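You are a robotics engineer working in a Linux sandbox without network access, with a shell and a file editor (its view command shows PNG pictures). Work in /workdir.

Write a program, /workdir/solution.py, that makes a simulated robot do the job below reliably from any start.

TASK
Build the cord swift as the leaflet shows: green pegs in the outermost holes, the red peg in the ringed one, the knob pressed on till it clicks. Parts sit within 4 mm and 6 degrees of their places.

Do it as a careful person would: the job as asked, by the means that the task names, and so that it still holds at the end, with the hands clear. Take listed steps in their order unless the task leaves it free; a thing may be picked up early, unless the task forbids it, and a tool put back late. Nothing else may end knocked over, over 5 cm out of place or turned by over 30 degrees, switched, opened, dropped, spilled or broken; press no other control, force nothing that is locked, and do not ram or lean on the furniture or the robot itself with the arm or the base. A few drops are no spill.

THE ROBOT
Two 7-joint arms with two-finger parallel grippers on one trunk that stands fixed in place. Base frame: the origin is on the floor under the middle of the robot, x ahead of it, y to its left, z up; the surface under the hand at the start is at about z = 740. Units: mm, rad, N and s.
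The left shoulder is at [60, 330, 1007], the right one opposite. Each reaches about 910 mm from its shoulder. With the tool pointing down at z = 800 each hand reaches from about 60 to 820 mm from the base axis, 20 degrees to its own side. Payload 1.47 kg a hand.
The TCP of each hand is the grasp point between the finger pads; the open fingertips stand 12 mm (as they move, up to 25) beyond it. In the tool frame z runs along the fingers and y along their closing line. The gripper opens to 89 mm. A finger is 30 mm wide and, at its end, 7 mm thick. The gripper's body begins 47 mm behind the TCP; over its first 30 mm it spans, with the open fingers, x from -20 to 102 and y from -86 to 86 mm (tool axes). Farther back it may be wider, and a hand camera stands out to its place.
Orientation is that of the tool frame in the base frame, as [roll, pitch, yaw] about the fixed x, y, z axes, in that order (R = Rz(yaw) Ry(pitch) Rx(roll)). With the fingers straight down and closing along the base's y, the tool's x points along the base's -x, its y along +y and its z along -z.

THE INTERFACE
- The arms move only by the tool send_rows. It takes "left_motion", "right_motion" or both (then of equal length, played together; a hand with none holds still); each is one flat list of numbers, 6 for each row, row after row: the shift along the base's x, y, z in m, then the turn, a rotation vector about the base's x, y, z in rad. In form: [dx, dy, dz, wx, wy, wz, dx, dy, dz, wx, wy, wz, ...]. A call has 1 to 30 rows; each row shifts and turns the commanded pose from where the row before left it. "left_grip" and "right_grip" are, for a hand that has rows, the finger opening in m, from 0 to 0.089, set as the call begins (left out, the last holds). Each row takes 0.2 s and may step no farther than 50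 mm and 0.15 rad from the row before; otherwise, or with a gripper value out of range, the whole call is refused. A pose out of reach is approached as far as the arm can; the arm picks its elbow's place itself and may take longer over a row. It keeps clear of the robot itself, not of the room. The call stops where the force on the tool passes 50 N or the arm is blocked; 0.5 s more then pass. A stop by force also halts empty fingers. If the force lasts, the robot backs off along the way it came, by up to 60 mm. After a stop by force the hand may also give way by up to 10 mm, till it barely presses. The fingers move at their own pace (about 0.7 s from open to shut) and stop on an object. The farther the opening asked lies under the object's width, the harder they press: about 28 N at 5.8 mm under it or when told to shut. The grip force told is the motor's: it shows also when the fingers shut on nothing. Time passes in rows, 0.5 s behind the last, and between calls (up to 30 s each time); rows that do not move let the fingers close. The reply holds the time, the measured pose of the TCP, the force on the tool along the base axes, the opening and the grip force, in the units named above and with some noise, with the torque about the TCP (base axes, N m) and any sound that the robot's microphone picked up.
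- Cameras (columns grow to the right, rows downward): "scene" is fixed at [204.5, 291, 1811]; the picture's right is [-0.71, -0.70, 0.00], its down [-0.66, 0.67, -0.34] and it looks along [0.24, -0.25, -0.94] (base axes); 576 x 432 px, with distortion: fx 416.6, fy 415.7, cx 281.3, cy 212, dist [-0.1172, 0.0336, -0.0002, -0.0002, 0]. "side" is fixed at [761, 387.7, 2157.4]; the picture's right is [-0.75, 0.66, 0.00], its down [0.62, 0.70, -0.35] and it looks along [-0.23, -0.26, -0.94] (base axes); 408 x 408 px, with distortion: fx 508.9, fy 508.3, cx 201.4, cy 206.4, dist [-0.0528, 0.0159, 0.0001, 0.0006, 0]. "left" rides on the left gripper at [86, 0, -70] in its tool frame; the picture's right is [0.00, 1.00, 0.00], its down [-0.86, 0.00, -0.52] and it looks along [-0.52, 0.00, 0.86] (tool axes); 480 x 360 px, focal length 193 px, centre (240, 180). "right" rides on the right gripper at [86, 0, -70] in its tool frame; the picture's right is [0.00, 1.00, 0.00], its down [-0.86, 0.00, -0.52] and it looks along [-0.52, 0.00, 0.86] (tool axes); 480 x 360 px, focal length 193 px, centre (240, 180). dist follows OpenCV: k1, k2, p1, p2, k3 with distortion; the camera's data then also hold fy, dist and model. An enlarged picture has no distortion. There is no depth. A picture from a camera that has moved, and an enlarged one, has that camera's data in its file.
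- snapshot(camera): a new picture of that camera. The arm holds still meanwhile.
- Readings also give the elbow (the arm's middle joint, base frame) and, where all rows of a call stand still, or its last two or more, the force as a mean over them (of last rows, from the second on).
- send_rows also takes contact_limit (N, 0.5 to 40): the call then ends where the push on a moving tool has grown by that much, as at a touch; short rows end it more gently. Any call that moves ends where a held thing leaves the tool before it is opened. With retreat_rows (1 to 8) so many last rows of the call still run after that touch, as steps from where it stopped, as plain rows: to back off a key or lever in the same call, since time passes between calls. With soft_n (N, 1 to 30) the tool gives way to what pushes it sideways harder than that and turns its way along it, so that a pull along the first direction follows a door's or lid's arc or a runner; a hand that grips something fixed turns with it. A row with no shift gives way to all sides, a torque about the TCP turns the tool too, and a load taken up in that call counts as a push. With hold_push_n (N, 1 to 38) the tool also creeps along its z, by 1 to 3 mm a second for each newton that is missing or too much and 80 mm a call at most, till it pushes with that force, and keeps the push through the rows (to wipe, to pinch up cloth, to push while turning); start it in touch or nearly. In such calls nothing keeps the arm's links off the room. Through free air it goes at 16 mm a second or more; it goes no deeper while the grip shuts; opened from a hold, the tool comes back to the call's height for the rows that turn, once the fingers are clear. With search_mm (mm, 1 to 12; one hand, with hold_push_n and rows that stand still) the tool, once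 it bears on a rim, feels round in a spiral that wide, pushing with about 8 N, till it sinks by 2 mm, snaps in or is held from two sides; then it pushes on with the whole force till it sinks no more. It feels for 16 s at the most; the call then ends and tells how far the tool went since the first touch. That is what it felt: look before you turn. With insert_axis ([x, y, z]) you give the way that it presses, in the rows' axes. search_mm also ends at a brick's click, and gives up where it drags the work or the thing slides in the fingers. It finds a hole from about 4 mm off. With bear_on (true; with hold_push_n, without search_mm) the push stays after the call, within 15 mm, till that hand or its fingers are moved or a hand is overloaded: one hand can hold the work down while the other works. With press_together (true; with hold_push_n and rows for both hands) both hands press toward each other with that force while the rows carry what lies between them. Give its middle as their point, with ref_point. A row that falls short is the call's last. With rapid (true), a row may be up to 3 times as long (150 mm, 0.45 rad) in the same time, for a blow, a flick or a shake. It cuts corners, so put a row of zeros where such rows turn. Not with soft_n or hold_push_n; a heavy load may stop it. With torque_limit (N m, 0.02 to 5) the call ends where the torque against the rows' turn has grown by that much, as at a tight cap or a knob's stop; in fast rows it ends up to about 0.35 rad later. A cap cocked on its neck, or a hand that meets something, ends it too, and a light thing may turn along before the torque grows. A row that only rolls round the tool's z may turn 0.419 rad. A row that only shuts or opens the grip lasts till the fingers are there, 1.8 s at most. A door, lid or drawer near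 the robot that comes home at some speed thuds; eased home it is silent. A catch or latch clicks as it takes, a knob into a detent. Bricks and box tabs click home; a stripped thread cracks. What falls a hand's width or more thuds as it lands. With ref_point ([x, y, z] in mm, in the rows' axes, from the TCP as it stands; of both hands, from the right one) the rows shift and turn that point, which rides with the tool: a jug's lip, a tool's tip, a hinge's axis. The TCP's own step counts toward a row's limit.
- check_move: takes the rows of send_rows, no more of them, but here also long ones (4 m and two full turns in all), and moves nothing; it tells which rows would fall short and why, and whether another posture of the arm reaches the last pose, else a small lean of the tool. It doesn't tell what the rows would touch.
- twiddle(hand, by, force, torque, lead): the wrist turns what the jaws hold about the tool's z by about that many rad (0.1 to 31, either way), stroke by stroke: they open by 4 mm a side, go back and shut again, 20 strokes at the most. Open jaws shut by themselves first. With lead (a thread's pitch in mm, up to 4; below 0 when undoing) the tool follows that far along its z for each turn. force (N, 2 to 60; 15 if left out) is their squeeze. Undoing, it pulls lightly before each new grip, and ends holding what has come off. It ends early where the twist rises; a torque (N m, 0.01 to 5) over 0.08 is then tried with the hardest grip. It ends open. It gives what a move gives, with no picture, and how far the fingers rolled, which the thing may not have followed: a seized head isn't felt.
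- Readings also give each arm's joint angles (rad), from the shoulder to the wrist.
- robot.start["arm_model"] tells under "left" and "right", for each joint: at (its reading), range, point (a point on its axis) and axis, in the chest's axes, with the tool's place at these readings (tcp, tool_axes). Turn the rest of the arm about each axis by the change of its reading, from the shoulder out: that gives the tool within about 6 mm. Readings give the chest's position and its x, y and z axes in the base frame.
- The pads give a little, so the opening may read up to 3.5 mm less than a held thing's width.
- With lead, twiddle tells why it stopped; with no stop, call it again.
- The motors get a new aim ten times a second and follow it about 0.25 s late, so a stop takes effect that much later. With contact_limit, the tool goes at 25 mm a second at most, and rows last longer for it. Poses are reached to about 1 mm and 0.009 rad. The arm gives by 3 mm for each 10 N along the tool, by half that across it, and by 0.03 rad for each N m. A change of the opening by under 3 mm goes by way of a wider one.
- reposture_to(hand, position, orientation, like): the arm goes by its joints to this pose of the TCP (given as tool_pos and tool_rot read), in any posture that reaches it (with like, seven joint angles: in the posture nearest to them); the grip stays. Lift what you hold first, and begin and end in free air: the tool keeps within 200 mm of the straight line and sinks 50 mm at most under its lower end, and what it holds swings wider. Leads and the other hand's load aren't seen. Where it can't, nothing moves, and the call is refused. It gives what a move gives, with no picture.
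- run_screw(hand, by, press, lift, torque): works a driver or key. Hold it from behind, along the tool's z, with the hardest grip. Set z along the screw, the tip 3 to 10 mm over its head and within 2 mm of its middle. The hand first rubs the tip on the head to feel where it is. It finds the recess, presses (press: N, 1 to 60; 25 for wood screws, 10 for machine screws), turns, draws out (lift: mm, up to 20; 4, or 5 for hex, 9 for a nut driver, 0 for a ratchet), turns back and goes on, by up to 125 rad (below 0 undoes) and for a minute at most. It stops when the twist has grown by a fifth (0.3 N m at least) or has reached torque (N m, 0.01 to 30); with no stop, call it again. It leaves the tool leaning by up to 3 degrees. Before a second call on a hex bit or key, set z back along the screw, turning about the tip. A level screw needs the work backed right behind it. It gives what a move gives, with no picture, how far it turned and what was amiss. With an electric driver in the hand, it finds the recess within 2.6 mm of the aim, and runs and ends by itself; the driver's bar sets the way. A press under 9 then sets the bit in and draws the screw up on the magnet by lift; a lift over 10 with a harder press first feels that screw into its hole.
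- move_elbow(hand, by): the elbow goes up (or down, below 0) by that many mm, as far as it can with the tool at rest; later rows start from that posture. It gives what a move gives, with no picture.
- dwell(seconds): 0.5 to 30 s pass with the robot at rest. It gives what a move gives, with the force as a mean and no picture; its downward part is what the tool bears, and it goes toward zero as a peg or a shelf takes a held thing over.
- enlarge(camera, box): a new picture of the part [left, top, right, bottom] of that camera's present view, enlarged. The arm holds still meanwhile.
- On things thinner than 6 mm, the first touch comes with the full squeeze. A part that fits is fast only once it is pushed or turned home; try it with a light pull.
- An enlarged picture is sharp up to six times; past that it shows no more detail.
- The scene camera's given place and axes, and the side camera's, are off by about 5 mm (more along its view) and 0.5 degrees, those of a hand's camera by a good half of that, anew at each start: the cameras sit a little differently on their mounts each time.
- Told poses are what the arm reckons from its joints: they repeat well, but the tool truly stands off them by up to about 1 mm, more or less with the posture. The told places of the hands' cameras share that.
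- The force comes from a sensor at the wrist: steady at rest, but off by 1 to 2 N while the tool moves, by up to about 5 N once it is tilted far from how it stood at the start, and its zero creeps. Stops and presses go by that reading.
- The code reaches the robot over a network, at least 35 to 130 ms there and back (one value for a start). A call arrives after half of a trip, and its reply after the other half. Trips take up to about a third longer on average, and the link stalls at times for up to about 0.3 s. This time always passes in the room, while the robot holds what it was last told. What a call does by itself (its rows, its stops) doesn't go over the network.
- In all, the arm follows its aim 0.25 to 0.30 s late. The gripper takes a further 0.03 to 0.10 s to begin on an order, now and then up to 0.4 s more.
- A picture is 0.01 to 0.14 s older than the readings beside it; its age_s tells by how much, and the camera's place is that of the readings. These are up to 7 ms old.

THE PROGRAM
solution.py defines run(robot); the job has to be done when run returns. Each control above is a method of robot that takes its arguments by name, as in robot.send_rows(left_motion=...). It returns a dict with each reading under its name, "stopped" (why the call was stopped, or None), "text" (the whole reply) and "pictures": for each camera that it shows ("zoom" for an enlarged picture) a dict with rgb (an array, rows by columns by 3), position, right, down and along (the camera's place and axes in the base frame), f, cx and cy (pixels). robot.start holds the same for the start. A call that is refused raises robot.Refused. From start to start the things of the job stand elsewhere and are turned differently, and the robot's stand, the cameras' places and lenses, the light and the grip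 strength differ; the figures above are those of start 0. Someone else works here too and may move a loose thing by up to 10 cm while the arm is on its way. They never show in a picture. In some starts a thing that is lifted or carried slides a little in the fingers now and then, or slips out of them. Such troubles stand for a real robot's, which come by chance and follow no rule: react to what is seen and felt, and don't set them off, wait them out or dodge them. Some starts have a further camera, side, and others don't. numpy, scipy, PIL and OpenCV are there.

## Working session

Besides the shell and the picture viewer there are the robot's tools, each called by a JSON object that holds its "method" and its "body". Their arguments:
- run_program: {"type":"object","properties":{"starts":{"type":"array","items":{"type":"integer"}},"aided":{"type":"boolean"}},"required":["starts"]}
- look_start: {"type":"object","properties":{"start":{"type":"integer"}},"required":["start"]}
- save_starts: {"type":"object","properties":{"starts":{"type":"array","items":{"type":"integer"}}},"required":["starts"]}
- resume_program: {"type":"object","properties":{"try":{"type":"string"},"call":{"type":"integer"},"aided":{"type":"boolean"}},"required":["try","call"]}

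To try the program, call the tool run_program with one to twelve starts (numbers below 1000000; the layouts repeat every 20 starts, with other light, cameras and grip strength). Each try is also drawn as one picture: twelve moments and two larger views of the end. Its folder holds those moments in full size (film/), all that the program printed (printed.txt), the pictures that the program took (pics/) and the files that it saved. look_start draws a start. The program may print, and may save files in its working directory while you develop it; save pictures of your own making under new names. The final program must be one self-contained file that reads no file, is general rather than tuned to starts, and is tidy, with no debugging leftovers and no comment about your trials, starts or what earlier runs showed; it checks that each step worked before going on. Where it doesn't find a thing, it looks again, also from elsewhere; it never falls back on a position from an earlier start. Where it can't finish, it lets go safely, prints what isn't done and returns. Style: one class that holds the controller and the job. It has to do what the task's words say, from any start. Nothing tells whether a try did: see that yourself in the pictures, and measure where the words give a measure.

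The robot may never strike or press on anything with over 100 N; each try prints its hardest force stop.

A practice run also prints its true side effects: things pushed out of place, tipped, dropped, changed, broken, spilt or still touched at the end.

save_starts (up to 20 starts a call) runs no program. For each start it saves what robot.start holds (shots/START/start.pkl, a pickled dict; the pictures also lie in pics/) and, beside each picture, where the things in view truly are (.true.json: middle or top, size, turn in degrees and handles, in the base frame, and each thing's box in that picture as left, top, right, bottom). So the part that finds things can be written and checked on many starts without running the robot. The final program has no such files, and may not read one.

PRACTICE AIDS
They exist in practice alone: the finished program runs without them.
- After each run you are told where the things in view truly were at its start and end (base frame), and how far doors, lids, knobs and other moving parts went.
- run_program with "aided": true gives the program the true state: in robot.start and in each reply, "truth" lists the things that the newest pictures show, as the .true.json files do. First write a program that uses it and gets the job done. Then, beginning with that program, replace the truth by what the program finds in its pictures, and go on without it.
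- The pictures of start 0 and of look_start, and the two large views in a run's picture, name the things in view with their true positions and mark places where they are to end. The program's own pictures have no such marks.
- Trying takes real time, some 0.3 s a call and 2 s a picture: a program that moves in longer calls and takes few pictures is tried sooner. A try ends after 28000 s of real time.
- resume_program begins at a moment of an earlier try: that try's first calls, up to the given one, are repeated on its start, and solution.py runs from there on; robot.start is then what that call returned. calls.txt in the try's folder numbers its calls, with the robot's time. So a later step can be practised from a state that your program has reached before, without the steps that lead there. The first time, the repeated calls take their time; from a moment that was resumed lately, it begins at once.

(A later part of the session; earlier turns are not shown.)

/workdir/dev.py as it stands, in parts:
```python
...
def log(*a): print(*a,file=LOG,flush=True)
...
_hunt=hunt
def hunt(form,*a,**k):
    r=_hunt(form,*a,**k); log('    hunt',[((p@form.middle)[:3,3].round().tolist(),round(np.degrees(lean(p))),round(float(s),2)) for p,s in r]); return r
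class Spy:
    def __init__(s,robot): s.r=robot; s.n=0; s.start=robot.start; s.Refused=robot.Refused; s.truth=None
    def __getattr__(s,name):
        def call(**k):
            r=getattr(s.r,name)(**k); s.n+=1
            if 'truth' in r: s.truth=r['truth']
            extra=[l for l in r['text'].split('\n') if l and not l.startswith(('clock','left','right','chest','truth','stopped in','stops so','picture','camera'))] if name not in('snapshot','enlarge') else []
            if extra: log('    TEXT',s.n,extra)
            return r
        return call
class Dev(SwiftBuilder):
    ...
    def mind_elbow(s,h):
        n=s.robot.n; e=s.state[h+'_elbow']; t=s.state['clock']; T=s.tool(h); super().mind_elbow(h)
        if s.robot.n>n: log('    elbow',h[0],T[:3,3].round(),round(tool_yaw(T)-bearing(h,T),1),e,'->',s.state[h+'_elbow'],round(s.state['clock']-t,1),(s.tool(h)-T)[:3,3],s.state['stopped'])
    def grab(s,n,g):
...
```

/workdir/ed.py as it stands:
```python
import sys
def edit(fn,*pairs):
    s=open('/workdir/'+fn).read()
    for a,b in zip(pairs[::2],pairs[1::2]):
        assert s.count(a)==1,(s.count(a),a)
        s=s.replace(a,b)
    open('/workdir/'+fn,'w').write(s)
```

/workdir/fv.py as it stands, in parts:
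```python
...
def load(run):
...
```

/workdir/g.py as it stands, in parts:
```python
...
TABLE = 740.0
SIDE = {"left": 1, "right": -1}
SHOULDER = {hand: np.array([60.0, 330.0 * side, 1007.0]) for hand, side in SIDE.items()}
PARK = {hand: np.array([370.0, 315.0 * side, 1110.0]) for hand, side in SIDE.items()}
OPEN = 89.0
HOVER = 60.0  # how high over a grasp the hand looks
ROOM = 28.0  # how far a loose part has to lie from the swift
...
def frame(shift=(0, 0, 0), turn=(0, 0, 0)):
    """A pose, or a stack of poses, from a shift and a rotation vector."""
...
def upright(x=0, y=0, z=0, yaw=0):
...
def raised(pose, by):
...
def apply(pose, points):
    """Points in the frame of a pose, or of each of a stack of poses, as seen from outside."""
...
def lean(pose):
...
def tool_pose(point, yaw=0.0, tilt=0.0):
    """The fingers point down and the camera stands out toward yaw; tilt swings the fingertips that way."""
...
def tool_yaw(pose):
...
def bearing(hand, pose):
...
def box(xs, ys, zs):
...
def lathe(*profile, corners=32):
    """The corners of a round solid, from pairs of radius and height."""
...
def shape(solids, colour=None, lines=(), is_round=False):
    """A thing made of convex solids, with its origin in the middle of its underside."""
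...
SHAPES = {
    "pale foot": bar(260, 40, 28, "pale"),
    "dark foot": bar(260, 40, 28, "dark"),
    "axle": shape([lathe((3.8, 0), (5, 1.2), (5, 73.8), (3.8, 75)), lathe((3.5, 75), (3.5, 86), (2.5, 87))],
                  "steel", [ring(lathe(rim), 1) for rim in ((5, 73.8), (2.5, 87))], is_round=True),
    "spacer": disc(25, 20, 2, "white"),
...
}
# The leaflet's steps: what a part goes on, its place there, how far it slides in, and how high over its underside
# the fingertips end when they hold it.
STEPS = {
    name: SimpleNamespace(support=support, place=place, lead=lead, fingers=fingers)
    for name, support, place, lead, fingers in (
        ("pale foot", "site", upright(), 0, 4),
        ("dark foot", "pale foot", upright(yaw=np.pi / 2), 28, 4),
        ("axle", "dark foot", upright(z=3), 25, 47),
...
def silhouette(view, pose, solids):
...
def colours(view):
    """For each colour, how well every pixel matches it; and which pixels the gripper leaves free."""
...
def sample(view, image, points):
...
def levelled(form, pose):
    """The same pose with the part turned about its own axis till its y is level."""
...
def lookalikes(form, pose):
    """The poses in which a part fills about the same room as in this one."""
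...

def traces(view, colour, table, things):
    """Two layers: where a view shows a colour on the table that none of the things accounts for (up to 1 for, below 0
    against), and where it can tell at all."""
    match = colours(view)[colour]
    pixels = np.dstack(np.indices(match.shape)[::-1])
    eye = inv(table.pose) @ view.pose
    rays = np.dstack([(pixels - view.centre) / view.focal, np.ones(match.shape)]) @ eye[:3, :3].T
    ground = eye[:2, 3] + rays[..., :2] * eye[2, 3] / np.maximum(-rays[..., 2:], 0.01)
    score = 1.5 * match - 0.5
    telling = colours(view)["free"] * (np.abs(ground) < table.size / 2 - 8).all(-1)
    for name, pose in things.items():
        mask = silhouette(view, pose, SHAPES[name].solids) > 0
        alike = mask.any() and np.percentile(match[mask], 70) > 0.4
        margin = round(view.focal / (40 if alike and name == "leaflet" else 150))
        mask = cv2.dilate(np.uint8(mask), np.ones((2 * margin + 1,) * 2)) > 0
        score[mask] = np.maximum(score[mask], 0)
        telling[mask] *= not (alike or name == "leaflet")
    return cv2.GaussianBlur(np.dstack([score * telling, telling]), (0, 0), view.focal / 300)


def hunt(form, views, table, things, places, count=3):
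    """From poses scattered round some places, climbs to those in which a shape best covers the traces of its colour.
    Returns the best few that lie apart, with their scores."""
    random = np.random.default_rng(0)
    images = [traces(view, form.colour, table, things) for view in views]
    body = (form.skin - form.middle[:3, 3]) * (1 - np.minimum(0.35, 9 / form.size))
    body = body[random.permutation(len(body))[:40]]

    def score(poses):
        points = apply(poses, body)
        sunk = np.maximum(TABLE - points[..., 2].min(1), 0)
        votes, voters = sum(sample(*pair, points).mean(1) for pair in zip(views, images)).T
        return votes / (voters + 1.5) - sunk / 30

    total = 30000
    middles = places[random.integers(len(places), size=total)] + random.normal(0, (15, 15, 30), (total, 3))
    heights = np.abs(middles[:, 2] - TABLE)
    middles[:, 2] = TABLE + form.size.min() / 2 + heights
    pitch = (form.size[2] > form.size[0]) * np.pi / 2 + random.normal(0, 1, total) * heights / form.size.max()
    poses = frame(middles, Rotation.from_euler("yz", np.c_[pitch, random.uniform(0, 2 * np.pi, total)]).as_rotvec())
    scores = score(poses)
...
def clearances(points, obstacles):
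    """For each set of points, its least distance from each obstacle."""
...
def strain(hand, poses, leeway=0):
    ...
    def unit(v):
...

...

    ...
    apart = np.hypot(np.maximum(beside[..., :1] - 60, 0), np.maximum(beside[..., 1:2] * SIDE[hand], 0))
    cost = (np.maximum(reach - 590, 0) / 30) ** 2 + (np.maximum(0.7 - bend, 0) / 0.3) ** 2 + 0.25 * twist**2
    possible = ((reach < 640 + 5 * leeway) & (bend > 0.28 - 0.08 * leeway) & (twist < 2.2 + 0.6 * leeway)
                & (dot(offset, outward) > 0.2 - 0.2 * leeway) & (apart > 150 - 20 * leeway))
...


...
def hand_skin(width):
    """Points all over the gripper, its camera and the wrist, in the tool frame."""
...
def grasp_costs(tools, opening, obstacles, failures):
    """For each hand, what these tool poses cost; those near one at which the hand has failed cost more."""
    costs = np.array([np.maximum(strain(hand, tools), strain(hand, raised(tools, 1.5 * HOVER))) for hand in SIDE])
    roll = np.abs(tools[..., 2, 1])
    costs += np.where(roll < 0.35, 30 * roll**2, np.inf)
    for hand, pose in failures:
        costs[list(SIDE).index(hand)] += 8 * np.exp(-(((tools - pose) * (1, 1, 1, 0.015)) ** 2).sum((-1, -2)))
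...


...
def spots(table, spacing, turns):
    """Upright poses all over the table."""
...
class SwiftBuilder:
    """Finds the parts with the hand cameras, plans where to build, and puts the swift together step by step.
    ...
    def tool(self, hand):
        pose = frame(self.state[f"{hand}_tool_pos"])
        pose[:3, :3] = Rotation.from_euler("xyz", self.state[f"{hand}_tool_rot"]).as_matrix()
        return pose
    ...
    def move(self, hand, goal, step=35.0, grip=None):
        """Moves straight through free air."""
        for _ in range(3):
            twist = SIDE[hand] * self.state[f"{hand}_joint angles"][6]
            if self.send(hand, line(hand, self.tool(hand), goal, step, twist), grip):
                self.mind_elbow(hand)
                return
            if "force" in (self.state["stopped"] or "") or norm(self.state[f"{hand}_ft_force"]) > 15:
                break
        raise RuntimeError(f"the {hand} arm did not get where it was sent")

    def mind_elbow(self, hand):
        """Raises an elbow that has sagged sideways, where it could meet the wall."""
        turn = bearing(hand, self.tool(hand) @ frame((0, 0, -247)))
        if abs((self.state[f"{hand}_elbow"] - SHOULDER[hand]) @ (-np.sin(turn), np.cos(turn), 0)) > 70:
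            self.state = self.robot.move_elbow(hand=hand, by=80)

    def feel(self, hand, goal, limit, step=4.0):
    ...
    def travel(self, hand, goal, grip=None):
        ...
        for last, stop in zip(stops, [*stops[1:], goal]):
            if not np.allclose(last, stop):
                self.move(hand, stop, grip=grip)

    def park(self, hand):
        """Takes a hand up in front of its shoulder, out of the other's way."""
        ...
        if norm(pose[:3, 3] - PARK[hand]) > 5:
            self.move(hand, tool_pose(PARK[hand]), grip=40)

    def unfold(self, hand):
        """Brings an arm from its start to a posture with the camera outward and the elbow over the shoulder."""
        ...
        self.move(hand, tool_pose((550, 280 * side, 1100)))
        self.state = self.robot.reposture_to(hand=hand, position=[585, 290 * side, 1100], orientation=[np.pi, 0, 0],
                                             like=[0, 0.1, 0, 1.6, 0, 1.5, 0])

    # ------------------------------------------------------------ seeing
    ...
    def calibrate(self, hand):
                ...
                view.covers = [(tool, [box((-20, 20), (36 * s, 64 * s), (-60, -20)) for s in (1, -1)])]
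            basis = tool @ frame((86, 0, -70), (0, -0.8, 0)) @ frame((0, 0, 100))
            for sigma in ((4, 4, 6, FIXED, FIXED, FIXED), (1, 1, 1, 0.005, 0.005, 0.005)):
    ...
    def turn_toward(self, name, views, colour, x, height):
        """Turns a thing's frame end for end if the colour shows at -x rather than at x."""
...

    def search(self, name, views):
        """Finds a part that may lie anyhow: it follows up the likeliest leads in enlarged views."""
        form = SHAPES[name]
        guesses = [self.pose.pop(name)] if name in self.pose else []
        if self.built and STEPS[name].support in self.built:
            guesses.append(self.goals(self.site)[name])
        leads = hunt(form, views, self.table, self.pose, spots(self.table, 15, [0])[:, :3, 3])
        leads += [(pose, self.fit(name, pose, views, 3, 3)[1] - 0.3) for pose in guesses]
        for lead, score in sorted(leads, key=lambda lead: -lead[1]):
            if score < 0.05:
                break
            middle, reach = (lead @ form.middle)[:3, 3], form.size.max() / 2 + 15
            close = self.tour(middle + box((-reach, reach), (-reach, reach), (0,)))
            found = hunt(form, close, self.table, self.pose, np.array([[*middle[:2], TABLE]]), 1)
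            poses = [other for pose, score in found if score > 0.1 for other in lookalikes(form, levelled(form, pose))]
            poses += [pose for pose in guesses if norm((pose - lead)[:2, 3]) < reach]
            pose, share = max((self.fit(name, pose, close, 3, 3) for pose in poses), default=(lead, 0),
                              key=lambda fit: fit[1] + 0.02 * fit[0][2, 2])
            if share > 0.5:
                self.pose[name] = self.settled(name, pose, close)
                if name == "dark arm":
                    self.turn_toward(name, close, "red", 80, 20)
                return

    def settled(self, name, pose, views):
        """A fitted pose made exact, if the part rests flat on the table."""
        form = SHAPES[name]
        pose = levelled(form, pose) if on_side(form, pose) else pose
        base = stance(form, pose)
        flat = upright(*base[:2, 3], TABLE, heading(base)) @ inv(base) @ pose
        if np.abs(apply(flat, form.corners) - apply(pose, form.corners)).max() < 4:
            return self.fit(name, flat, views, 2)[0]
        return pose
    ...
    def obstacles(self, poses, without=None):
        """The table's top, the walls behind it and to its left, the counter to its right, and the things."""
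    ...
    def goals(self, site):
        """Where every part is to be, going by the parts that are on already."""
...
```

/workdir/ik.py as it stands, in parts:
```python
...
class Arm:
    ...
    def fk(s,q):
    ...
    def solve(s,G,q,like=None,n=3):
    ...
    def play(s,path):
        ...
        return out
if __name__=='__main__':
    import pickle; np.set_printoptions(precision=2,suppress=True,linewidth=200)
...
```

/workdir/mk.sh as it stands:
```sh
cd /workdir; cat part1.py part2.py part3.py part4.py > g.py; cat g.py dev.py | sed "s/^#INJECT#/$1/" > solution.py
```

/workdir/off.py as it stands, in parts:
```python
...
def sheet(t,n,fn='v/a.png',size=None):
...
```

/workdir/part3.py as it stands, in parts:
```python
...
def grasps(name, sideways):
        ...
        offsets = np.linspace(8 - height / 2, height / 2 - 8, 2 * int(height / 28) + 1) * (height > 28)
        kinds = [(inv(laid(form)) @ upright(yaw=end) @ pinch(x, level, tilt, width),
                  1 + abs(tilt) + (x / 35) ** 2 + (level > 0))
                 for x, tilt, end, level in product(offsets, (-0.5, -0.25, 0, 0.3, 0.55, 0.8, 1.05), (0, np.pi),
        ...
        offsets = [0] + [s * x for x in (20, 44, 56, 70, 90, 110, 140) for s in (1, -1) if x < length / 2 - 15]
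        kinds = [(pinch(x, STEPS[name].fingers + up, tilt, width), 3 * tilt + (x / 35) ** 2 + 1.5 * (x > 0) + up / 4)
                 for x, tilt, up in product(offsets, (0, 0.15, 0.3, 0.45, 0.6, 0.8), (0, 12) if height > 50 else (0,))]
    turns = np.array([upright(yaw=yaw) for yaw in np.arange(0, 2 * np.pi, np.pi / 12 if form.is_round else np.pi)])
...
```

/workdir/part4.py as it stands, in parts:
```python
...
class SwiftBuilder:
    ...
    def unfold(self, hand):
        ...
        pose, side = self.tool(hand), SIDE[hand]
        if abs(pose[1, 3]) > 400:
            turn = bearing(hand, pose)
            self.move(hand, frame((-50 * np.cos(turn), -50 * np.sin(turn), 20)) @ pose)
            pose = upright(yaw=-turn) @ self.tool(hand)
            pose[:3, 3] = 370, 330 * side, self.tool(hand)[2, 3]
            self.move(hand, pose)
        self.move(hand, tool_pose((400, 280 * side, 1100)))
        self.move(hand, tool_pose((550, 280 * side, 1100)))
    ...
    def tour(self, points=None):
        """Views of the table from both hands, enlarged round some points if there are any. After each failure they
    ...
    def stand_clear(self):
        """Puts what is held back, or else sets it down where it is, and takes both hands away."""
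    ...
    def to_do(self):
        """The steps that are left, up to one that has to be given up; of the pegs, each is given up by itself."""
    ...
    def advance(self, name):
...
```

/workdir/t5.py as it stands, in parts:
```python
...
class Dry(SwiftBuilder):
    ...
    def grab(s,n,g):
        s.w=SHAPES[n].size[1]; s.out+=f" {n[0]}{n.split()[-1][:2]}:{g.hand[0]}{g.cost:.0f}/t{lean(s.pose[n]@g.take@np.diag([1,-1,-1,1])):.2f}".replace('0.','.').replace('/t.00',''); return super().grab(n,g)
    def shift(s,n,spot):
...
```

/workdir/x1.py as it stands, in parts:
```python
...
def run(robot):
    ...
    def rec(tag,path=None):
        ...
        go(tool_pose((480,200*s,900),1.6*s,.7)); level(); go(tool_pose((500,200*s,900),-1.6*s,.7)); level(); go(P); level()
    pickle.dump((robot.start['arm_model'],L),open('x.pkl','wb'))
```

```bash
cd /workdir && cat > /tmp/e.py <<'EOF'
from ed import edit
edit('part1.py','''OPEN = 89.0
''','''PARKED_JOINTS = [0.05, -0.55, 0, 2.14, 0, 1.55, 0.05]
OPEN = 89.0
''')
edit('part4.py',
'''grip):
                self.mind_elbow(hand)
                return
''','''grip):
                return
''',
'''    def mind_elbow(self, hand):
        """Raises an elbow that has sagged sideways, where it could meet the wall."""
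        turn = bearing(hand, self.tool(hand) @ frame((0, 0, -247)))
        if abs((self.state[f"{hand}_elbow"] - SHOULDER[hand]) @ (-np.sin(turn), np.cos(turn), 0)) > 70:
            self.state = self.robot.move_elbow(hand=hand, by=80)
''','''    def reposture(self, hand, pose, joints):
        """Goes by the joints to a pose, in the posture nearest to the given one."""
        orientation = Rotation.from_matrix(pose[:3, :3]).as_euler("xyz").tolist()
        self.state = self.robot.reposture_to(hand=hand, position=pose[:3, 3].tolist(), orientation=orientation,
                                             like=[float(angle) for angle in joints])
        if norm((self.tool(hand) - pose)[:3, 3]) > 15:
            raise RuntimeError(f"the {hand} arm did not get into its posture")

    def mind_elbow(self, hand):
        """Takes the twist out of the upper arm, which would swing the elbow out toward the wall."""
        joints, pose = self.state[f"{hand}_joint angles"], self.tool(hand)
        if abs(joints[2]) > 0.3:
            turn = -SIDE[hand] * bearing(hand, pose @ frame((0, 0, -247)))
            self.reposture(hand, pose, [turn, joints[1], 0, *joints[3:]])
''',
'''            if not np.allclose(last, stop):
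                self.move(hand, stop, grip=grip)
''','''            if not np.allclose(last, stop):
                self.mind_elbow(hand)
                self.move(hand, stop, grip=grip)
''',
'''            self.move(hand, tool_pose(PARK[hand]), grip=40)
''','''            self.reposture(hand, tool_pose(PARK[hand]), PARKED_JOINTS)
''',
'''        self.state = self.robot.reposture_to(hand=hand, position=[585, 290 * side, 1100], orientation=[np.pi, 0, 0],
                                             like=[0, 0.1, 0, 1.6, 0, 1.5, 0])
''','''        self.reposture(hand, tool_pose((585, 290 * side, 1100)), [0.08, 0.18, 0, 1.44, 0, 1.52, 0.07])
''')
EOF
python /tmp/e.py; sh mk.sh
cat > fake.py <<'EOF'
# kinematic stand-in for the robot: tracks clearances
import pickle,numpy as np,g as G
from g import *
from ik import Arm
class Fake:
    class Refused(Exception): pass
    def __init__(s,n):
        S=pickle.load(open(f'shots/{n}/start.pkl','rb')); s.A={h:Arm(S['arm_model'][h]) for h in SIDE}; s.w={h:88.7 for h in SIDE}; s.rec=[]; s.calls=0; s.tag=''; s.rps=0; s.obj=0; s.start=s.state()
    def state(s,stop=None):
        d=dict(text='',stopped=stop,clock=0); s.calls+=1
        for h,A in s.A.items():
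            T,P,_=A.fk(A.q); d.update({h+'_tool_pos':T[:3,3],h+'_tool_rot':Rotation.from_matrix(T[:3,:3]).as_euler('xyz'),h+'_width':s.w[h],h+'_ft_force':[0,0,0],h+'_joint angles':list(A.q),h+'_elbow':P[3]})
        return d
    def note(s,h,q,kind):
        T,P,_=s.A[h].fk(q); o='left' if h=='right' else 'right'; To,Po,_=s.A[o].fk(s.A[o].q)
        s.rec.append(SimpleNamespace(h=h,q=q.copy(),T=T,P=P,To=To,Po=Po,w=s.w[h],kind=kind,tag=s.tag,call=s.calls))
    def send_rows(s,**k):
        h='left' if 'left_motion' in k else 'right'; A=s.A[h]; T=A.fk(A.q)[0]
        if h+'_grip' in k: s.w[h]=k[h+'_grip']*1000 or s.obj
        for r in np.reshape(k[h+'_motion'],(-1,6)):
            assert norm(r[:3])<=.05 and norm(r[3:])<=.15,r
            p=T[:3,3]+r[:3]*1000; T=frame((0,0,0),r[3:])@T; T[:3,3]=p; q0=A.q.copy()
            A.play([T])
            if norm((A.fk(A.q)[0]-T)[:3,3])>3 or (A.q<A.rng[:,0]).any() or (A.q>A.rng[:,1]).any(): A.q=q0; s.note(h,A.q,'short'); break
            s.note(h,A.q,'row')
        return s.state()
    def reposture_to(s,hand,position,orientation,like):
        A=s.A[hand]; T=frame(position); T[:3,:3]=Rotation.from_euler('xyz',orientation).as_matrix(); like=np.array(like)
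        q=A.solve(T,A.solve(T,like,like,12)); s.rps+=1
        for t in np.linspace(.1,1,10): s.note(hand,A.q+(q-A.q)*t,'rp')
        A.q=q; return s.state()
def gap(a,b):
    from scipy.spatial import cKDTree
    return cKDTree(a).query(b)[0].min()
def spine(T,P): return np.vstack([np.linspace(a,b,8) for a,b in zip([P[3],P[5],P[6]],[P[5],P[6],T[:3,3]])])
EOF
cat > t6.py <<'EOF'
from fake import *; import glob
np.set_printoptions(precision=2,suppress=True,linewidth=200)
out=[]
for n in sorted(int(p.split('/')[1]) for p in glob.glob('shots/*/start.pkl')):
    R=Fake(n); B=SwiftBuilder(R); B.table,pose=pickle.load(open(f'v/scene{n%20}.pkl','rb')); wall=B.table.pose[1,3]+B.table.size[1]/2; msg=''
    obs=B.obstacles(pose); obs=np.delete(obs,3,0); x,y=B.table.size/2
    p0={h:(np.round(R.start[h+'_tool_pos']).astype(int),np.round(R.start[h+'_joint angles'],1)[[0,2,6]]) for h in SIDE}
    try:
        for h in SIDE: B.unfold(h); B.park(h)
    except RuntimeError as e: msg=str(e)
    ew=[wall-max(r.P[3,1],r.P[5,1]) for r in R.rec if r.h=='left']
    cl=min(clearances(apply(r.T,hand_skin(89)),obs).min() for r in R.rec)
    aa=min(gap(spine(r.T,r.P),spine(r.To,r.Po)) for r in R.rec)
    low=min([apply(r.T,hand_skin(89))[:,2].min() for r in R.rec if r.kind=='rp'],default=0)
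    ym=max([abs(apply(r.T,hand_skin(89))[:,1]).max() for r in R.rec if r.kind=='rp'],default=0)
    short=sum(r.kind=='short' for r in R.rec)
    out.append((min(ew),cl,aa,low,ym))
    if msg or min(ew)<115 or cl<60 or aa<200 or short or low<1060 or abs(p0['right'][0][1])>400: print(n,f'elbow {ew[0]:.0f}->{min(ew):.0f} clear {cl:.0f} arms {aa:.0f} rp {low:.0f} {ym:.0f} short {short}',*p0['right'],msg)
print(np.min(out,0),np.max(out,0))
EOF
OMP_NUM_THREADS=1 python t6.py
```

```text
6 elbow 249->249 clear 163 arms 596 rp 1088 413 short 0 [ 460 -656 1003] [-0.6 -0.1  2.5] 
8 elbow 242->217 clear 169 arms 567 rp 1088 413 short 0 [ 341 -615 1050] [-0.9  0.1  2.3] 
9 elbow 210->191 clear 118 arms 576 rp 1088 413 short 0 [ 310 -643 1003] [-0.7 -0.1  2.3] 
12 elbow 229->229 clear 217 arms 580 rp 1088 413 short 0 [ 379 -572 1080] [-0.8  0.2  2.5] 
13 elbow 169->169 clear 217 arms 584 rp 1087 413 short 0 [ 379 -572 1112] [-0.8  0.1  2.5] 
16 elbow 225->138 clear 71 arms 395 rp 1087 413 short 0 [ 458 -448 1052] [-1.4  1.   2.5] 
25 elbow 153->135 clear 70 arms 504 rp 1088 413 short 0 [ 274 -669 1020] [-1.  -0.   2.1] 
47 elbow 130->97 clear 70 arms 396 rp 1087 413 short 0 [ 385 -258 1086] [ 1.3 -0.7 -2.4] 
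106 elbow 236->236 clear 173 arms 596 rp 1087 413 short 0 [ 461 -656 1019] [-0.2 -0.5  2.4] 
107 elbow 136->122 clear 70 arms 596 rp 1087 413 short 0 [ 321 -634 1056] [-0.4 -0.4  2.4] 
111 elbow 223->218 clear 169 arms 596 rp 1087 413 short 0 [ 454 -663 1034] [-0.2 -0.5  2.4] 
122 elbow 190->190 clear 155 arms 596 rp 1087 413 short 0 [ 451 -667 1005] [-0.7 -0.1  2.4] 
126 elbow 145->145 clear 181 arms 596 rp 1087 413 short 0 [ 460 -656 1030] [-0.4 -0.3  2.4] 
132 elbow 258->258 clear 217 arms 583 rp 1088 413 short 0 [ 379 -572 1102] [-0.8  0.1  2.5] 
133 elbow 224->216 clear 218 arms 584 rp 1087 413 short 0 [ 380 -572 1112] [-0.8  0.1  2.5] 
136 elbow 206->146 clear 71 arms 421 rp 1087 413 short 0 [ 432 -474 1010] [-1.3  0.8  2.5] 
137 elbow 216->213 clear 169 arms 530 rp 1088 413 short 0 [ 333 -623 1021] [-1.   0.1  2.3] 
146 elbow 125->125 clear 192 arms 596 rp 1087 413 short 0 [ 460 -656 1043] [-0.5 -0.3  2.4] 
153 elbow 254->254 clear 217 arms 595 rp 1088 413 short 0 [ 379 -572 1126] [-0.8  0.1  2.5] 
156 elbow 197->147 clear 71 arms 462 rp 1088 413 short 0 [ 394 -423 1094] [-1.1  0.6  2.6] 
176 elbow 203->147 clear 71 arms 486 rp 1087 413 short 0 [ 421 -483 1029] [-1.4  0.8  2.4] 
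196 elbow 210->147 clear 71 arms 421 rp 1087 413 short 0 [ 386 -486 1024] [-1.2  0.6  2.4] 
[  97.42   70.5   288.07 1083.3   412.5 ] [ 303.44  223.39  595.84 1087.69  412.5 ]
```

```bash
cd /workdir && cat > /tmp/e.py <<'EOF'
from ed import edit
edit('part4.py',
'''        if abs(pose[1, 3]) > 400:
            turn = bearing(hand, pose)
            self.move(hand, frame((-50 * np.cos(turn), -50 * np.sin(turn), 20)) @ pose)
            pose = upright(yaw=-turn) @ self.tool(hand)
            pose[:3, 3] = 370, 330 * side, self.tool(hand)[2, 3]
            self.move(hand, pose)
''','''        if abs(pose[1, 3]) > 350:
            turn = bearing(hand, pose)
            back = frame((-40 * np.cos(turn), -40 * np.sin(turn), 0)) @ pose
            ahead = upright(yaw=-turn) @ pose
            ahead[:3, 3] = PARK[hand]
            for stop in (back, raised(back, PARK[hand][2] - back[2, 3]), ahead):
                self.move(hand, stop)
        else:
            self.move(hand, raised(pose, 1080 - pose[2, 3]))
        self.mind_elbow(hand)
''')
EOF
python /tmp/e.py; sh mk.sh; sed -i "s/ or abs(p0\['right'\]\[0\]\[1\])>400//; s/low<1060/low<1030/" t6.py; OMP_NUM_THREADS=1 python t6.py
```

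```text
7 elbow 141->123 clear 70 arms 399 rp 994 413 short 0 [ 543 -249  998] [-1.2  1.6 -2.6] 
15 elbow 166->166 clear 138 arms 451 rp 989 413 short 0 [ 517 -220  986] [-1.3  1.7 -2.6] 
185 elbow 134->122 clear 70 arms 434 rp 944 428 short 0 [ 520 -330 1040] [-1.4  1.9 -2.6] 
187 elbow 134->121 clear 70 arms 461 rp 915 429 short 1 [ 547 -355  987] [ 1.7 -1.5 -2.7] 
[121.43  70.5  280.76 914.92 412.5 ] [ 303.74  217.5   595.84 1087.69  453.12]
```

```bash
cd /workdir && python - <<'EOF'
from ed import edit
edit('part4.py','''        self.mind_elbow(hand)
        self.move(hand, tool_pose((400''','''        if hand == "left":
            self.mind_elbow(hand)
        self.move(hand, tool_pose((400''')
EOF
sh mk.sh; OMP_NUM_THREADS=1 python t6.py
cat > t7.py <<'EOF'
# planner + kinematics dry run
from fake import *; import sys,time
np.set_printoptions(precision=2,suppress=True,linewidth=200)
class Dry(SwiftBuilder):
    def upthrust(s,h): return 0
    def fit(s,n,p,*a): return p,1
    def track(s,*a): return 1
    def look_at_load(s,*a): return []
    def look_closely(s,*a): return [0,0]
    def look(s,*a): return 0
    def settled(s,n,p,v): return p
    def grab(s,n,g):
        s.robot.obj=SHAPES[n].size[1]; s.robot.tag=n; s.out+=f" {n[0]}{n.split()[-1][:2]}:{g.hand[0]}{g.cost:.0f}"; return super().grab(n,g)
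    def shift(s,n,spot): s.out+=' MOVE'; super().shift(n,spot)
    def park(s,h):
        k=len(s.robot.rec); super().park(h)
        for r in s.robot.rec[k:]:
            if r.kind=='rp': s.pc=min(s.pc,clearances(apply(r.T,hand_skin(round(r.w))),s.obstacles(s.pose)).min())
def make(n):
    R=Fake(n); B=Dry(R); B.out=''; B.pc=999; B.table,B.pose=pickle.load(open(f'v/scene{n%20}.pkl','rb'))
    for h in SIDE: B.unfold(h); B.park(h); B.mount[h]=np.eye(4)
    R.rec=[]; R.rps=0
    return B
def report(B):
    R=B.robot; wall=B.table.pose[1,3]+B.table.size[1]/2
    r=min((r for r in R.rec if r.h=='left'),key=lambda r:wall-r.P[3,1],default=R.rec[0]); aa=min(R.rec[::2],key=lambda r:gap(spine(r.T,r.P),spine(r.To,r.Po)))
    return f"elbow {wall-r.P[3,1]:.0f}({r.tag[:7]} {r.kind}) arms {gap(spine(aa.T,aa.P),spine(aa.To,aa.Po)):.0f} park {B.pc:.0f} q3 {max(abs(r.q[2]) for r in R.rec):.1f} q5 {max(abs(r.q[4]) for r in R.rec):.1f} q7 {max(abs(r.q[6]) for r in R.rec):.1f} rp {R.rps} short {[r.tag for r in R.rec if r.kind=='short']}"
if __name__=='__main__':
  for n in map(int,sys.argv[1:]):
    B=make(n)
    try:
        B.tour()
        while B.to_do(): B.advance(B.to_do()[0])
        B.stand_clear()
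    except RuntimeError as e: B.out+=' FAIL '+str(e)
    print(n,report(B),B.out if 'FAIL' in B.out else '',flush=True)
EOF
export OMP_NUM_THREADS=1; (python t7.py 0 1 2 3 4 5 6 7 8 9 > /tmp/a.txt 2>&1 & python t7.py 10 11 12 13 14 15 16 17 18 19 > /tmp/b.txt 2>&1; wait); cat /tmp/a.txt /tmp/b.txt
```

```text
187 elbow 134->121 clear 70 arms 461 rp 1062 413 short 1 [ 547 -355  987] [ 1.7 -1.5 -2.7] 
[ 121.43   70.5   280.76 1056.11  412.5 ] [ 303.74  217.5   595.84 1087.69  431.05]
0 elbow 236(axle rp) arms 280 park 79 q3 0.4 q5 0.6 q7 1.6 rp 8 short ['collar', 'collar', 'collar']  MOVE pfo:l4 dfo:l8 aax:r1 ssp:r6 par:l6 dar:r7 cco:r9 FAIL the right arm did not get where it was sent
1 elbow 235(pale ar row) arms 244 park 77 q3 0.4 q5 0.6 q7 1.6 rp 9 short [] 
2 elbow 235(dark fo rp) arms 213 park 29 q3 0.5 q5 0.6 q7 1.6 rp 16 short [] 
3 elbow 223(pale ar row) arms 205 park 41 q3 0.6 q5 0.6 q7 1.5 rp 15 short [] 
4 elbow 209(dark ar row) arms 204 park 74 q3 0.5 q5 0.6 q7 1.4 rp 8 short [] 
5 elbow 141(pale ar row) arms 245 park 70 q3 0.5 q5 0.6 q7 1.3 rp 15 short [] 
6 elbow 260(dark fo row) arms 222 park 46 q3 0.6 q5 0.6 q7 1.7 rp 12 short [] 
7 elbow 142(collar row) arms 256 park 55 q3 0.5 q5 0.6 q7 1.2 rp 13 short [] 
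8 elbow 229(pale ar row) arms 249 park 77 q3 1.0 q5 0.6 q7 2.0 rp 13 short [] 
9 elbow 188(pale ar row) arms 242 park 63 q3 0.5 q5 0.6 q7 0.9 rp 14 short [] 
10 elbow 246(pale ar row) arms 208 park 51 q3 0.7 q5 0.6 q7 1.6 rp 15 short [] 
11 elbow 239(pale ar row) arms 170 park 31 q3 0.4 q5 0.6 q7 2.0 rp 14 short [] 
12 elbow 274(pale ar row) arms 178 park 40 q3 0.7 q5 0.6 q7 1.6 rp 16 short [] 
13 elbow 265(pale ar row) arms 172 park 55 q3 0.4 q5 0.6 q7 1.4 rp 11 short [] 
14 elbow 264(pale ar row) arms 166 park 55 q3 0.7 q5 0.6 q7 1.4 rp 19 short [] 
15 elbow 208(pale ar row) arms 191 park 71 q3 0.5 q5 0.7 q7 1.7 rp 17 short [] 
16 elbow 143(spacer row) arms 243 park 59 q3 0.5 q5 0.6 q7 1.2 rp 12 short [] 
17 elbow 223(dark fo row) arms 212 park 77 q3 0.7 q5 0.7 q7 1.9 rp 13 short [] 
18 elbow 250(dark ar row) arms 222 park 21 q3 0.6 q5 0.6 q7 1.6 rp 13 short [] 
19 elbow 229(pale ar row) arms 226 park 61 q3 0.5 q5 0.6 q7 1.4 rp 13 short [] 
```

```bash
cd /workdir && python - <<'EOF'
s=open('part2.py').read()
a=s.index('def traces(')
s=s[:a]+'''def traces(view, colour, table, things):
    """Three layers: where a view shows a colour, where that can't come from the things (pairs of shape and pose) or
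    from beyond the table, and how high the things rise that may hide something."""
    match = colours(view)[colour]
    pixels = np.dstack(np.indices(match.shape)[::-1])
    eye = inv(table.pose) @ view.pose
    rays = np.dstack([(pixels - view.centre) / view.focal, np.ones(match.shape)]) @ eye[:3, :3].T
    ground = eye[:2, 3] + rays[..., :2] * eye[2, 3] / np.maximum(-rays[..., 2:], 0.01)
    telling = colours(view)["free"] * (np.abs(ground) < table.size / 2 - 8).all(-1)
    tops = np.zeros_like(match)
    for form, pose in things:
        mask = silhouette(view, pose, form.solids) > 0
        alike = form.colour == colour or mask.any() and np.percentile(match[mask], 70) > 0.4
        printed = form is SHAPES["leaflet"]
        margin = round(view.focal / (40 if alike and printed else 150))
        mask = cv2.dilate(np.uint8(mask), np.ones((2 * margin + 1,) * 2)) > 0
        telling[mask] *= not (alike or printed)
        tops[mask] = np.maximum(tops[mask], apply(pose, form.corners)[:, 2].max())
    return np.dstack([cv2.GaussianBlur(match, (0, 0), view.focal / 300), telling, tops])


def hunt(form, views, table, things, places):
    """From poses scattered round some places, climbs to the one in which a shape best covers the traces of its
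    colour; low poses are the likelier ones. Returns it with its score."""
    random = np.random.default_rng(0)
    images = [traces(view, form.colour, table, things) for view in views]
    body = (form.skin - form.middle[:3, 3]) * (1 - np.minimum(0.35, 9 / form.size))
    body = body[random.permutation(len(body))[:40]]

    def score(poses):
        points = apply(poses, body)
        votes, voters = 0, 1.5
        for view, image in zip(views, images):
            match, telling, top = np.moveaxis(sample(view, image, points), -1, 0)
            weight = telling * np.maximum(match, points[..., 2] > top)
            votes, voters = votes + (weight * (1.5 * match - 0.5)).mean(1), voters + weight.mean(1)
        return votes / voters - np.maximum(TABLE - points[..., 2].min(1), 0) / 30 - (poses[:, 2, 3] - TABLE) / 500

    total = 30000
    middles = places[random.integers(len(places), size=total)] + random.normal(0, (15, 15, 30), (total, 3))
    heights = np.abs(middles[:, 2] - TABLE)
    middles[:, 2] = TABLE + form.size.min() / 2 + heights
    pitch = (form.size[2] > form.size[0]) * np.pi / 2 + random.normal(0, 1, total) * heights / form.size.max() * 2
    poses = frame(middles, Rotation.from_euler("yz", np.c_[pitch, random.uniform(0, 2 * np.pi, total)]).as_rotvec())
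    scores = np.concatenate([score(some) for some in np.split(poses, 10)])
    for kept, spread in zip(np.geomspace(800, 100, 90).astype(int), np.geomspace(10, 1, 90)):
        best = np.argsort(-scores)[:kept]
        poses, scores = poses[best], scores[best]
        steps = random.normal(0, spread, (kept, 6)) * (random.random((kept, 6)) < 0.5)
        trial = poses @ frame(steps[:, :3], steps[:, 3:] * 2 / form.size.max())
        tried = score(trial)
        poses[tried > scores], scores = trial[tried > scores], np.maximum(tried, scores)
    return poses[np.argmax(scores)] @ inv(form.middle), scores.max()
'''
open('part2.py','w').write(s)
s=open('part4.py').read()
a=s.index('    def search('); b=s.index('    def settled(')
s=s[:a]+'''    def search(self, name, views):
        """Finds a part that may lie anyhow: it follows up the likeliest leads in enlarged views."""
        form = SHAPES[name]
        guesses = [self.pose.pop(name)] if name in self.pose else []
        if STEPS[name].support in self.built:
            guesses.append(self.goals(self.site)[name])
        things = [(SHAPES[known], pose) for known, pose in self.pose.items()]
        if "dark arm" in self.pose:
            things.append((RING, self.pose["dark arm"] @ upright(80, 0, 20)))
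        hints = [(pose, self.fit(name, pose, views, 3, 3)[1] - 0.4) for pose in guesses]
        followed = []
        for _ in range(4):
            leads = [hunt(form, views, self.table, things + followed, spots(self.table, 15, [0])[:, :3, 3]), *hints]
            lead, score = max(leads, key=lambda lead: lead[1])
            if score < 0.03:
                return
            hints = [hint for hint in hints if hint[0] is not lead]
            followed.append((form, lead))
            middle, reach = (lead @ form.middle)[:3, 3], form.size.max() / 2 + 15
            close = self.tour(middle + box((-reach, reach), (-reach, reach), (0,)))
            found, score = hunt(form, close, self.table, things, np.array([[*middle[:2], TABLE]]))
            poses = lookalikes(form, levelled(form, found)) if score > 0.05 else []
            poses += [pose for pose in guesses if norm((pose - lead)[:2, 3]) < reach]
            pose, share = max((self.fit(name, pose, close, 3, 3) for pose in poses), default=(lead, 0),
                              key=lambda fit: fit[1] + 0.02 * fit[0][2, 2])
            if share > 0.5:
                self.pose[name] = self.settled(name, pose, close)
                if name == "dark arm":
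                    self.turn_toward(name, close, "red", 80, 20)
                return

'''+s[b:]
open('part4.py','w').write(s)
from ed import edit
edit('part1.py','''# The leaflet's steps:''','''RING = shape([lathe((14, 0), (14, 1))], "red")
# The leaflet's steps:''')
edit('part3.py',
'''    cost = (np.maximum(reach - 590, 0) / 30) ** 2 + (np.maximum(0.7 - bend, 0) / 0.3) ** 2 + 0.25 * twist**2
    possible = ((reach < 640 + 5 * leeway) & (bend''','''    cost = (np.maximum(np.abs(reach - 395) - 195, 0) / 30) ** 2 + (np.maximum(0.7 - bend, 0) / 0.3) ** 2 + twist**2 / 4
    possible = ((np.abs(reach - 395) < 245 + 5 * leeway) & (bend''',
'''    costs += np.where(roll < 0.35, 30 * roll**2, np.inf)
''','''    lookout = tools[..., 2, :3] @ CAMERA
    costs += np.where((roll < 0.35) & (lookout > -15), 30 * roll**2 + (np.minimum(lookout - 40, 0) / 25) ** 2, np.inf)
''',
'''    """For each hand, what these tool poses cost; those near one at which the hand has failed cost more."""''',
'''    """For each hand, what these tool poses cost. The fingers have to close level and the camera has to stay high;
    poses near one at which the hand has failed cost more."""''')
edit('part1.py','OPEN = 89.0\n','CAMERA = np.array([86.0, 0, -70])  # in the tool frame\nOPEN = 89.0\n')
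edit('part4.py','frame((86, 0, -70), (0, -0.8, 0))','frame(CAMERA, (0, -0.8, 0))')
edit('dev.py','''    r=_hunt(form,*a,**k); log('    hunt',[((p@form.middle)[:3,3].round().tolist(),round(np.degrees(lean(p))),round(float(s),2)) for p,s in r]); return r''',
'''    r=p,s=_hunt(form,*a,**k); log('    hunt',(p@form.middle)[:3,3].round().tolist(),round(np.degrees(lean(p))),round(float(s),2)); return r''',
'''        if s.robot.n>n: log('    elbow',h[0],T[:3,3].round(),round(tool_yaw(T)-bearing(h,T),1),e,'->',s.state[h+'_elbow'],round(s.state['clock']-t,1),(s.tool(h)-T)[:3,3],s.state['stopped'])''',
'''        if s.robot.n>n and (norm((s.tool(h)-T)[:3,3])>2 or s.state['stopped'] or s.state['clock']-t>2.5): log('    elbow',h[0],T[:3,3].round(),e,'->',s.state[h+'_elbow'],round(s.state['clock']-t,1),(s.tool(h)-T)[:3,3],s.state['stopped'])''',
"            if 'truth' in r: s.truth=r['truth']\n","            if 'truth' in r: s.truth=r['truth']\n            if 'left_elbow' in r: s.ey=max(s.ey,r['left_elbow'][1]*(s.n>20))\n",
"s.truth=None\n","s.truth=None; s.ey=0\n",
"'MB',","'wallgap',B.table and round(B.table.pose[1,3]+B.table.size[1]/2-B.robot.ey),'MB',",
"if extra: log('    TEXT',s.n,extra)","if extra: log('    TEXT',s.n,extra)\n            if 'leant' in r['text']: print('LEANT',s.n)")
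EOF
sh mk.sh
cat > q5.py <<'EOF'
# replay searches offline: python q5.py RUN [SNAP]
import fv,sys,numpy as np,g as G,off,time,cv2
from g import *
np.set_printoptions(precision=2,suppress=True,linewidth=200)
V,F,S=fv.load(sys.argv[1])
for k,s in enumerate(S):
    n=s['tag']
    if n=='survey' or (len(sys.argv)>2 and k!=int(sys.argv[2])): continue
    form=SHAPES[n]; vs=[fv.view(V,i) for i in s['views']]; things=[(SHAPES[k],p) for k,p in s['pose'].items() if k!=n]
    if 'dark arm' in s['pose'] and n!='dark arm': things.append((RING,s['pose']['dark arm']@upright(80,0,20)))
    show=lambda r:((r[0]@form.middle)[:3,3].round().astype(int).tolist(),round(np.degrees(lean(r[0]))),round(float(r[1]),2))
    t=time.time(); r=hunt(form,vs,s['table'],things,spots(s['table'],15,[0])[:,:3,3]); t=time.time()-t
    r2=hunt(form,vs,s['table'],things+[(form,r[0])],spots(s['table'],15,[0])[:,:3,3])
    cl=[fv.view(V,i) for i in range(s['view'],min(len(V),s['view']+2*len(vs))) if V[i]['focal']>200]
    c=hunt(form,cl,s['table'],things,np.array([[*(r[0]@form.middle)[:2,3],TABLE]])) if cl else r
    tr=[(t['centre'],t['tilt']) for v in s['views'] for t in V[v]['truth'] or [] if n.split()[0] in t['name'] and n.rstrip(' 1234').split()[-1] in t['name'] and (n[0]!='g' or t['tilt']>8)][-1:]
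    print(k,n,round(t,1),show(r),show(r2),'close',show(c),'truth',tr)
    if len(sys.argv)>2:
        T=[]
        for v in vs:
            tr,tl,_=traces(v,form.colour,s['table'],things).transpose(2,0,1); im=v.rgb[:,:,::-1]*.6; im[...,2]+=100*tr.clip(0,1); im[...,0]+=160*(tl<.5); T.append(im.clip(0,255).astype('u1'))
        off.sheet(T,4)
EOF
export OMP_NUM_THREADS=1; (for r in 015_start12 016_start0 016_start2 016_start3; do python q5.py $r; done > /tmp/a.txt 2>&1 & for r in 016_start7 016_start11; do python q5.py $r; done > /tmp/b.txt 2>&1; python t7.py 0 >> /tmp/b.txt; wait); cat /tmp/a.txt /tmp/b.txt
```

```text
1 axle 1.5 ([883, -296, 750], 92, 0.34) ([744, 475, 757], 92, 0.21) close ([887, -297, 749], 88, 0.23) truth [([886.0, -296.0, 745.0], 90)]
1 collar 1.9 ([254, -349, 754], 55, 0.38) ([687, -303, 755], 68, 0.05) close ([214, -361, 743], 0, -0.01) truth [([254.0, -352.0, 745.0], 0)]
3 green peg 1 2.2 ([421, -339, 754], 81, 0.22) ([423, -313, 754], 81, 0.07) close ([443, -279, 792], 12, 0.45) truth []
1 green peg 2 1.7 ([540, -135, 750], 92, 0.7) ([1031, 184, 745], 90, -0.01) close ([539, -135, 751], 91, 0.72) truth [([540.0, -135.0, 747.0], 90)]
3 green peg 4 1.5 ([564, -88, 802], 2, 0.54) ([871, 151, 745], 90, -0.01) close ([563, -87, 797], 179, 0.6) truth []
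1 green peg 2 1.4 ([1018, 181, 745], 90, -0.01) ([1018, 181, 745], 90, -0.01) close ([1002, 178, 745], 90, -0.01) truth []
3 green peg 4 1.8 ([708, -257, 806], 10, 0.5) ([723, -254, 752], 87, 0.13) close ([707, -255, 794], 170, 0.56) truth []
5 red peg 2.3 ([625, -86, 775], 173, 0.37) ([1081, 315, 745], 90, -0.01) close ([626, -88, 773], 171, 0.53) truth [([625.0, -87.0, 770.0], 0)]
7 red peg 2.1 ([626, -84, 767], 176, 0.33) ([636, -34, 752], 108, 0.02) close ([626, -87, 772], 174, 0.52) truth [([625.0, -87.0, 770.0], 0)]
1 green peg 1 2.1 ([437, -267, 782], 144, -0.0) ([926, 42, 745], 90, -0.01) close ([438, -266, 835], 177, 0.4) truth []
3 green peg 3 2.1 ([663, -228, 813], 35, 0.29) ([653, -212, 796], 132, 0.06) close ([660, -206, 821], 3, 0.53) truth []
5 green peg 4 1.9 ([512, -275, 754], 103, 0.14) ([852, 63, 745], 90, -0.01) close ([525, -235, 795], 179, 0.53) truth []
1 axle 1.5 ([455, -10, 748], 96, 0.34) ([655, 414, 756], 90, 0.19) close ([444, 8, 744], 89, 0.02) truth [([700.0, -256.0, 792.0], 0)]
3 green peg 1 1.4 ([520, -73, 748], 87, 0.61) ([1009, 286, 745], 90, -0.01) close ([516, -47, 749], 87, 0.59) truth [([519.0, -71.0, 747.0], 90)]
5 green peg 1 1.3 ([404, 212, 748], 90, 0.56) ([929, 258, 745], 90, -0.01) close ([404, 212, 750], 96, 0.56) truth [([403.0, 214.0, 747.0], 90)]
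7 green peg 1 1.7 ([403, 214, 746], 90, 0.58) ([391, 211, 749], 94, 0.03) close ([402, 215, 747], 91, 0.58) truth [([403.0, 214.0, 747.0], 90)]
9 green peg 1 2.4 ([416, 227, 774], 132, 0.6) ([435, 141, 751], 90, 0.1) close ([403, 217, 748], 93, 0.59) truth [([403.0, 214.0, 747.0], 90)]
11 green peg 1 2.1 ([406, 210, 755], 91, 0.54) ([390, 217, 747], 91, 0.02) close ([403, 215, 749], 96, 0.57) truth [([403.0, 214.0, 747.0], 90)]
0 elbow 236(axle rp) arms 280 park 79 q3 0.4 q5 0.6 q7 1.6 rp 7 short []  MOVE pfo:l4 dfo:l8 aax:r1 ssp:r6 par:l6 dar:r7 FAIL there is no free place for the collar
```

```bash
cd /workdir && python - <<'EOF'
from ed import edit
edit('part3.py','''3 * tilt + (x / 35) ** 2 + 1.5 * (x > 0) + up / 4)
                 for x, tilt, up in product(offsets, (0, 0.15, 0.3, 0.45, 0.6, 0.8), (0, 12) if height > 50 else (0,))]''',
'''
                  max(3 * tilt, -8 * tilt) + (x / 35) ** 2 + 1.5 * (x > 0) + up / 4)
                 for x, tilt, up in product(offsets, (-0.3, 0, 0.15, 0.3, 0.45, 0.6, 0.8),
                                            (0, 12) if height > 50 else (0,))]''',
'''tilt, width), 
''','''tilt, width),
''')
EOF
sh mk.sh; export OMP_NUM_THREADS=1; python t7.py 0; python q5.py 016_start3 1;  grep -A12 "SEARCH green peg 2" runs/016_start3/log.txt | grep -v stops | cut -c1-150; grep "FOUND" runs/016_start{3,7}/log.txt
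```

```text
0 elbow 236(axle rp) arms 179 park 79 q3 0.4 q5 0.6 q7 1.6 rp 13 short [] 
1 green peg 2 1.9 ([1018, 181, 745], 90, -0.01) ([1018, 181, 745], 90, -0.01) close ([1002, 178, 745], 90, -0.01) truth []
SEARCH green peg 2 #309 snap 1
    hunt [([462.0, -89.0, 844.0], 145, 0.29), ([434.0, -100.0, 802.0], 136, 0.17), ([689.0, -249.0, 779.0], 74, 0.04)]
    fit#117 green peg 2 q=0.23 d=[-0.9  0.7 -0.6] r=[ 0.2 -1.1 -0.5] mid=[ 553.7 -240.6  802.4] yaw=0.0 lean=1
    fit#118 green peg 2 q=0.84 d=[ 1.1 -1.9  0.4] r=[  0.5  -0.7 -22.8] mid=[463.7 -82.1 849.4] yaw=21.6 lean=1
runs/016_start3/log.txt:  FOUND green peg 2 [464.14 -80.9  851.57] [0. 0. 1.] 0
runs/016_start3/log.txt:  FOUND green peg 4 [ 702.48 -245.67  803.36] [ 0.05 -0.08  1.  ] 6
runs/016_start3/log.txt:  NOTFOUND red peg
runs/016_start3/log.txt:  FOUND red peg [625.85 -86.17 770.  ] [0. 0. 1.] 0
runs/016_start7/log.txt:  FOUND green peg 1 [ 438.44 -264.28  848.31] [-0. -0.  1.] 0
runs/016_start7/log.txt:  FOUND green peg 3 [ 658.47 -204.57  850.12] [-0.    0.01  1.  ] 1
runs/016_start7/log.txt:  FOUND green peg 4 [ 525.48 -233.87  795.  ] [-0.  0.  1.] 0
```

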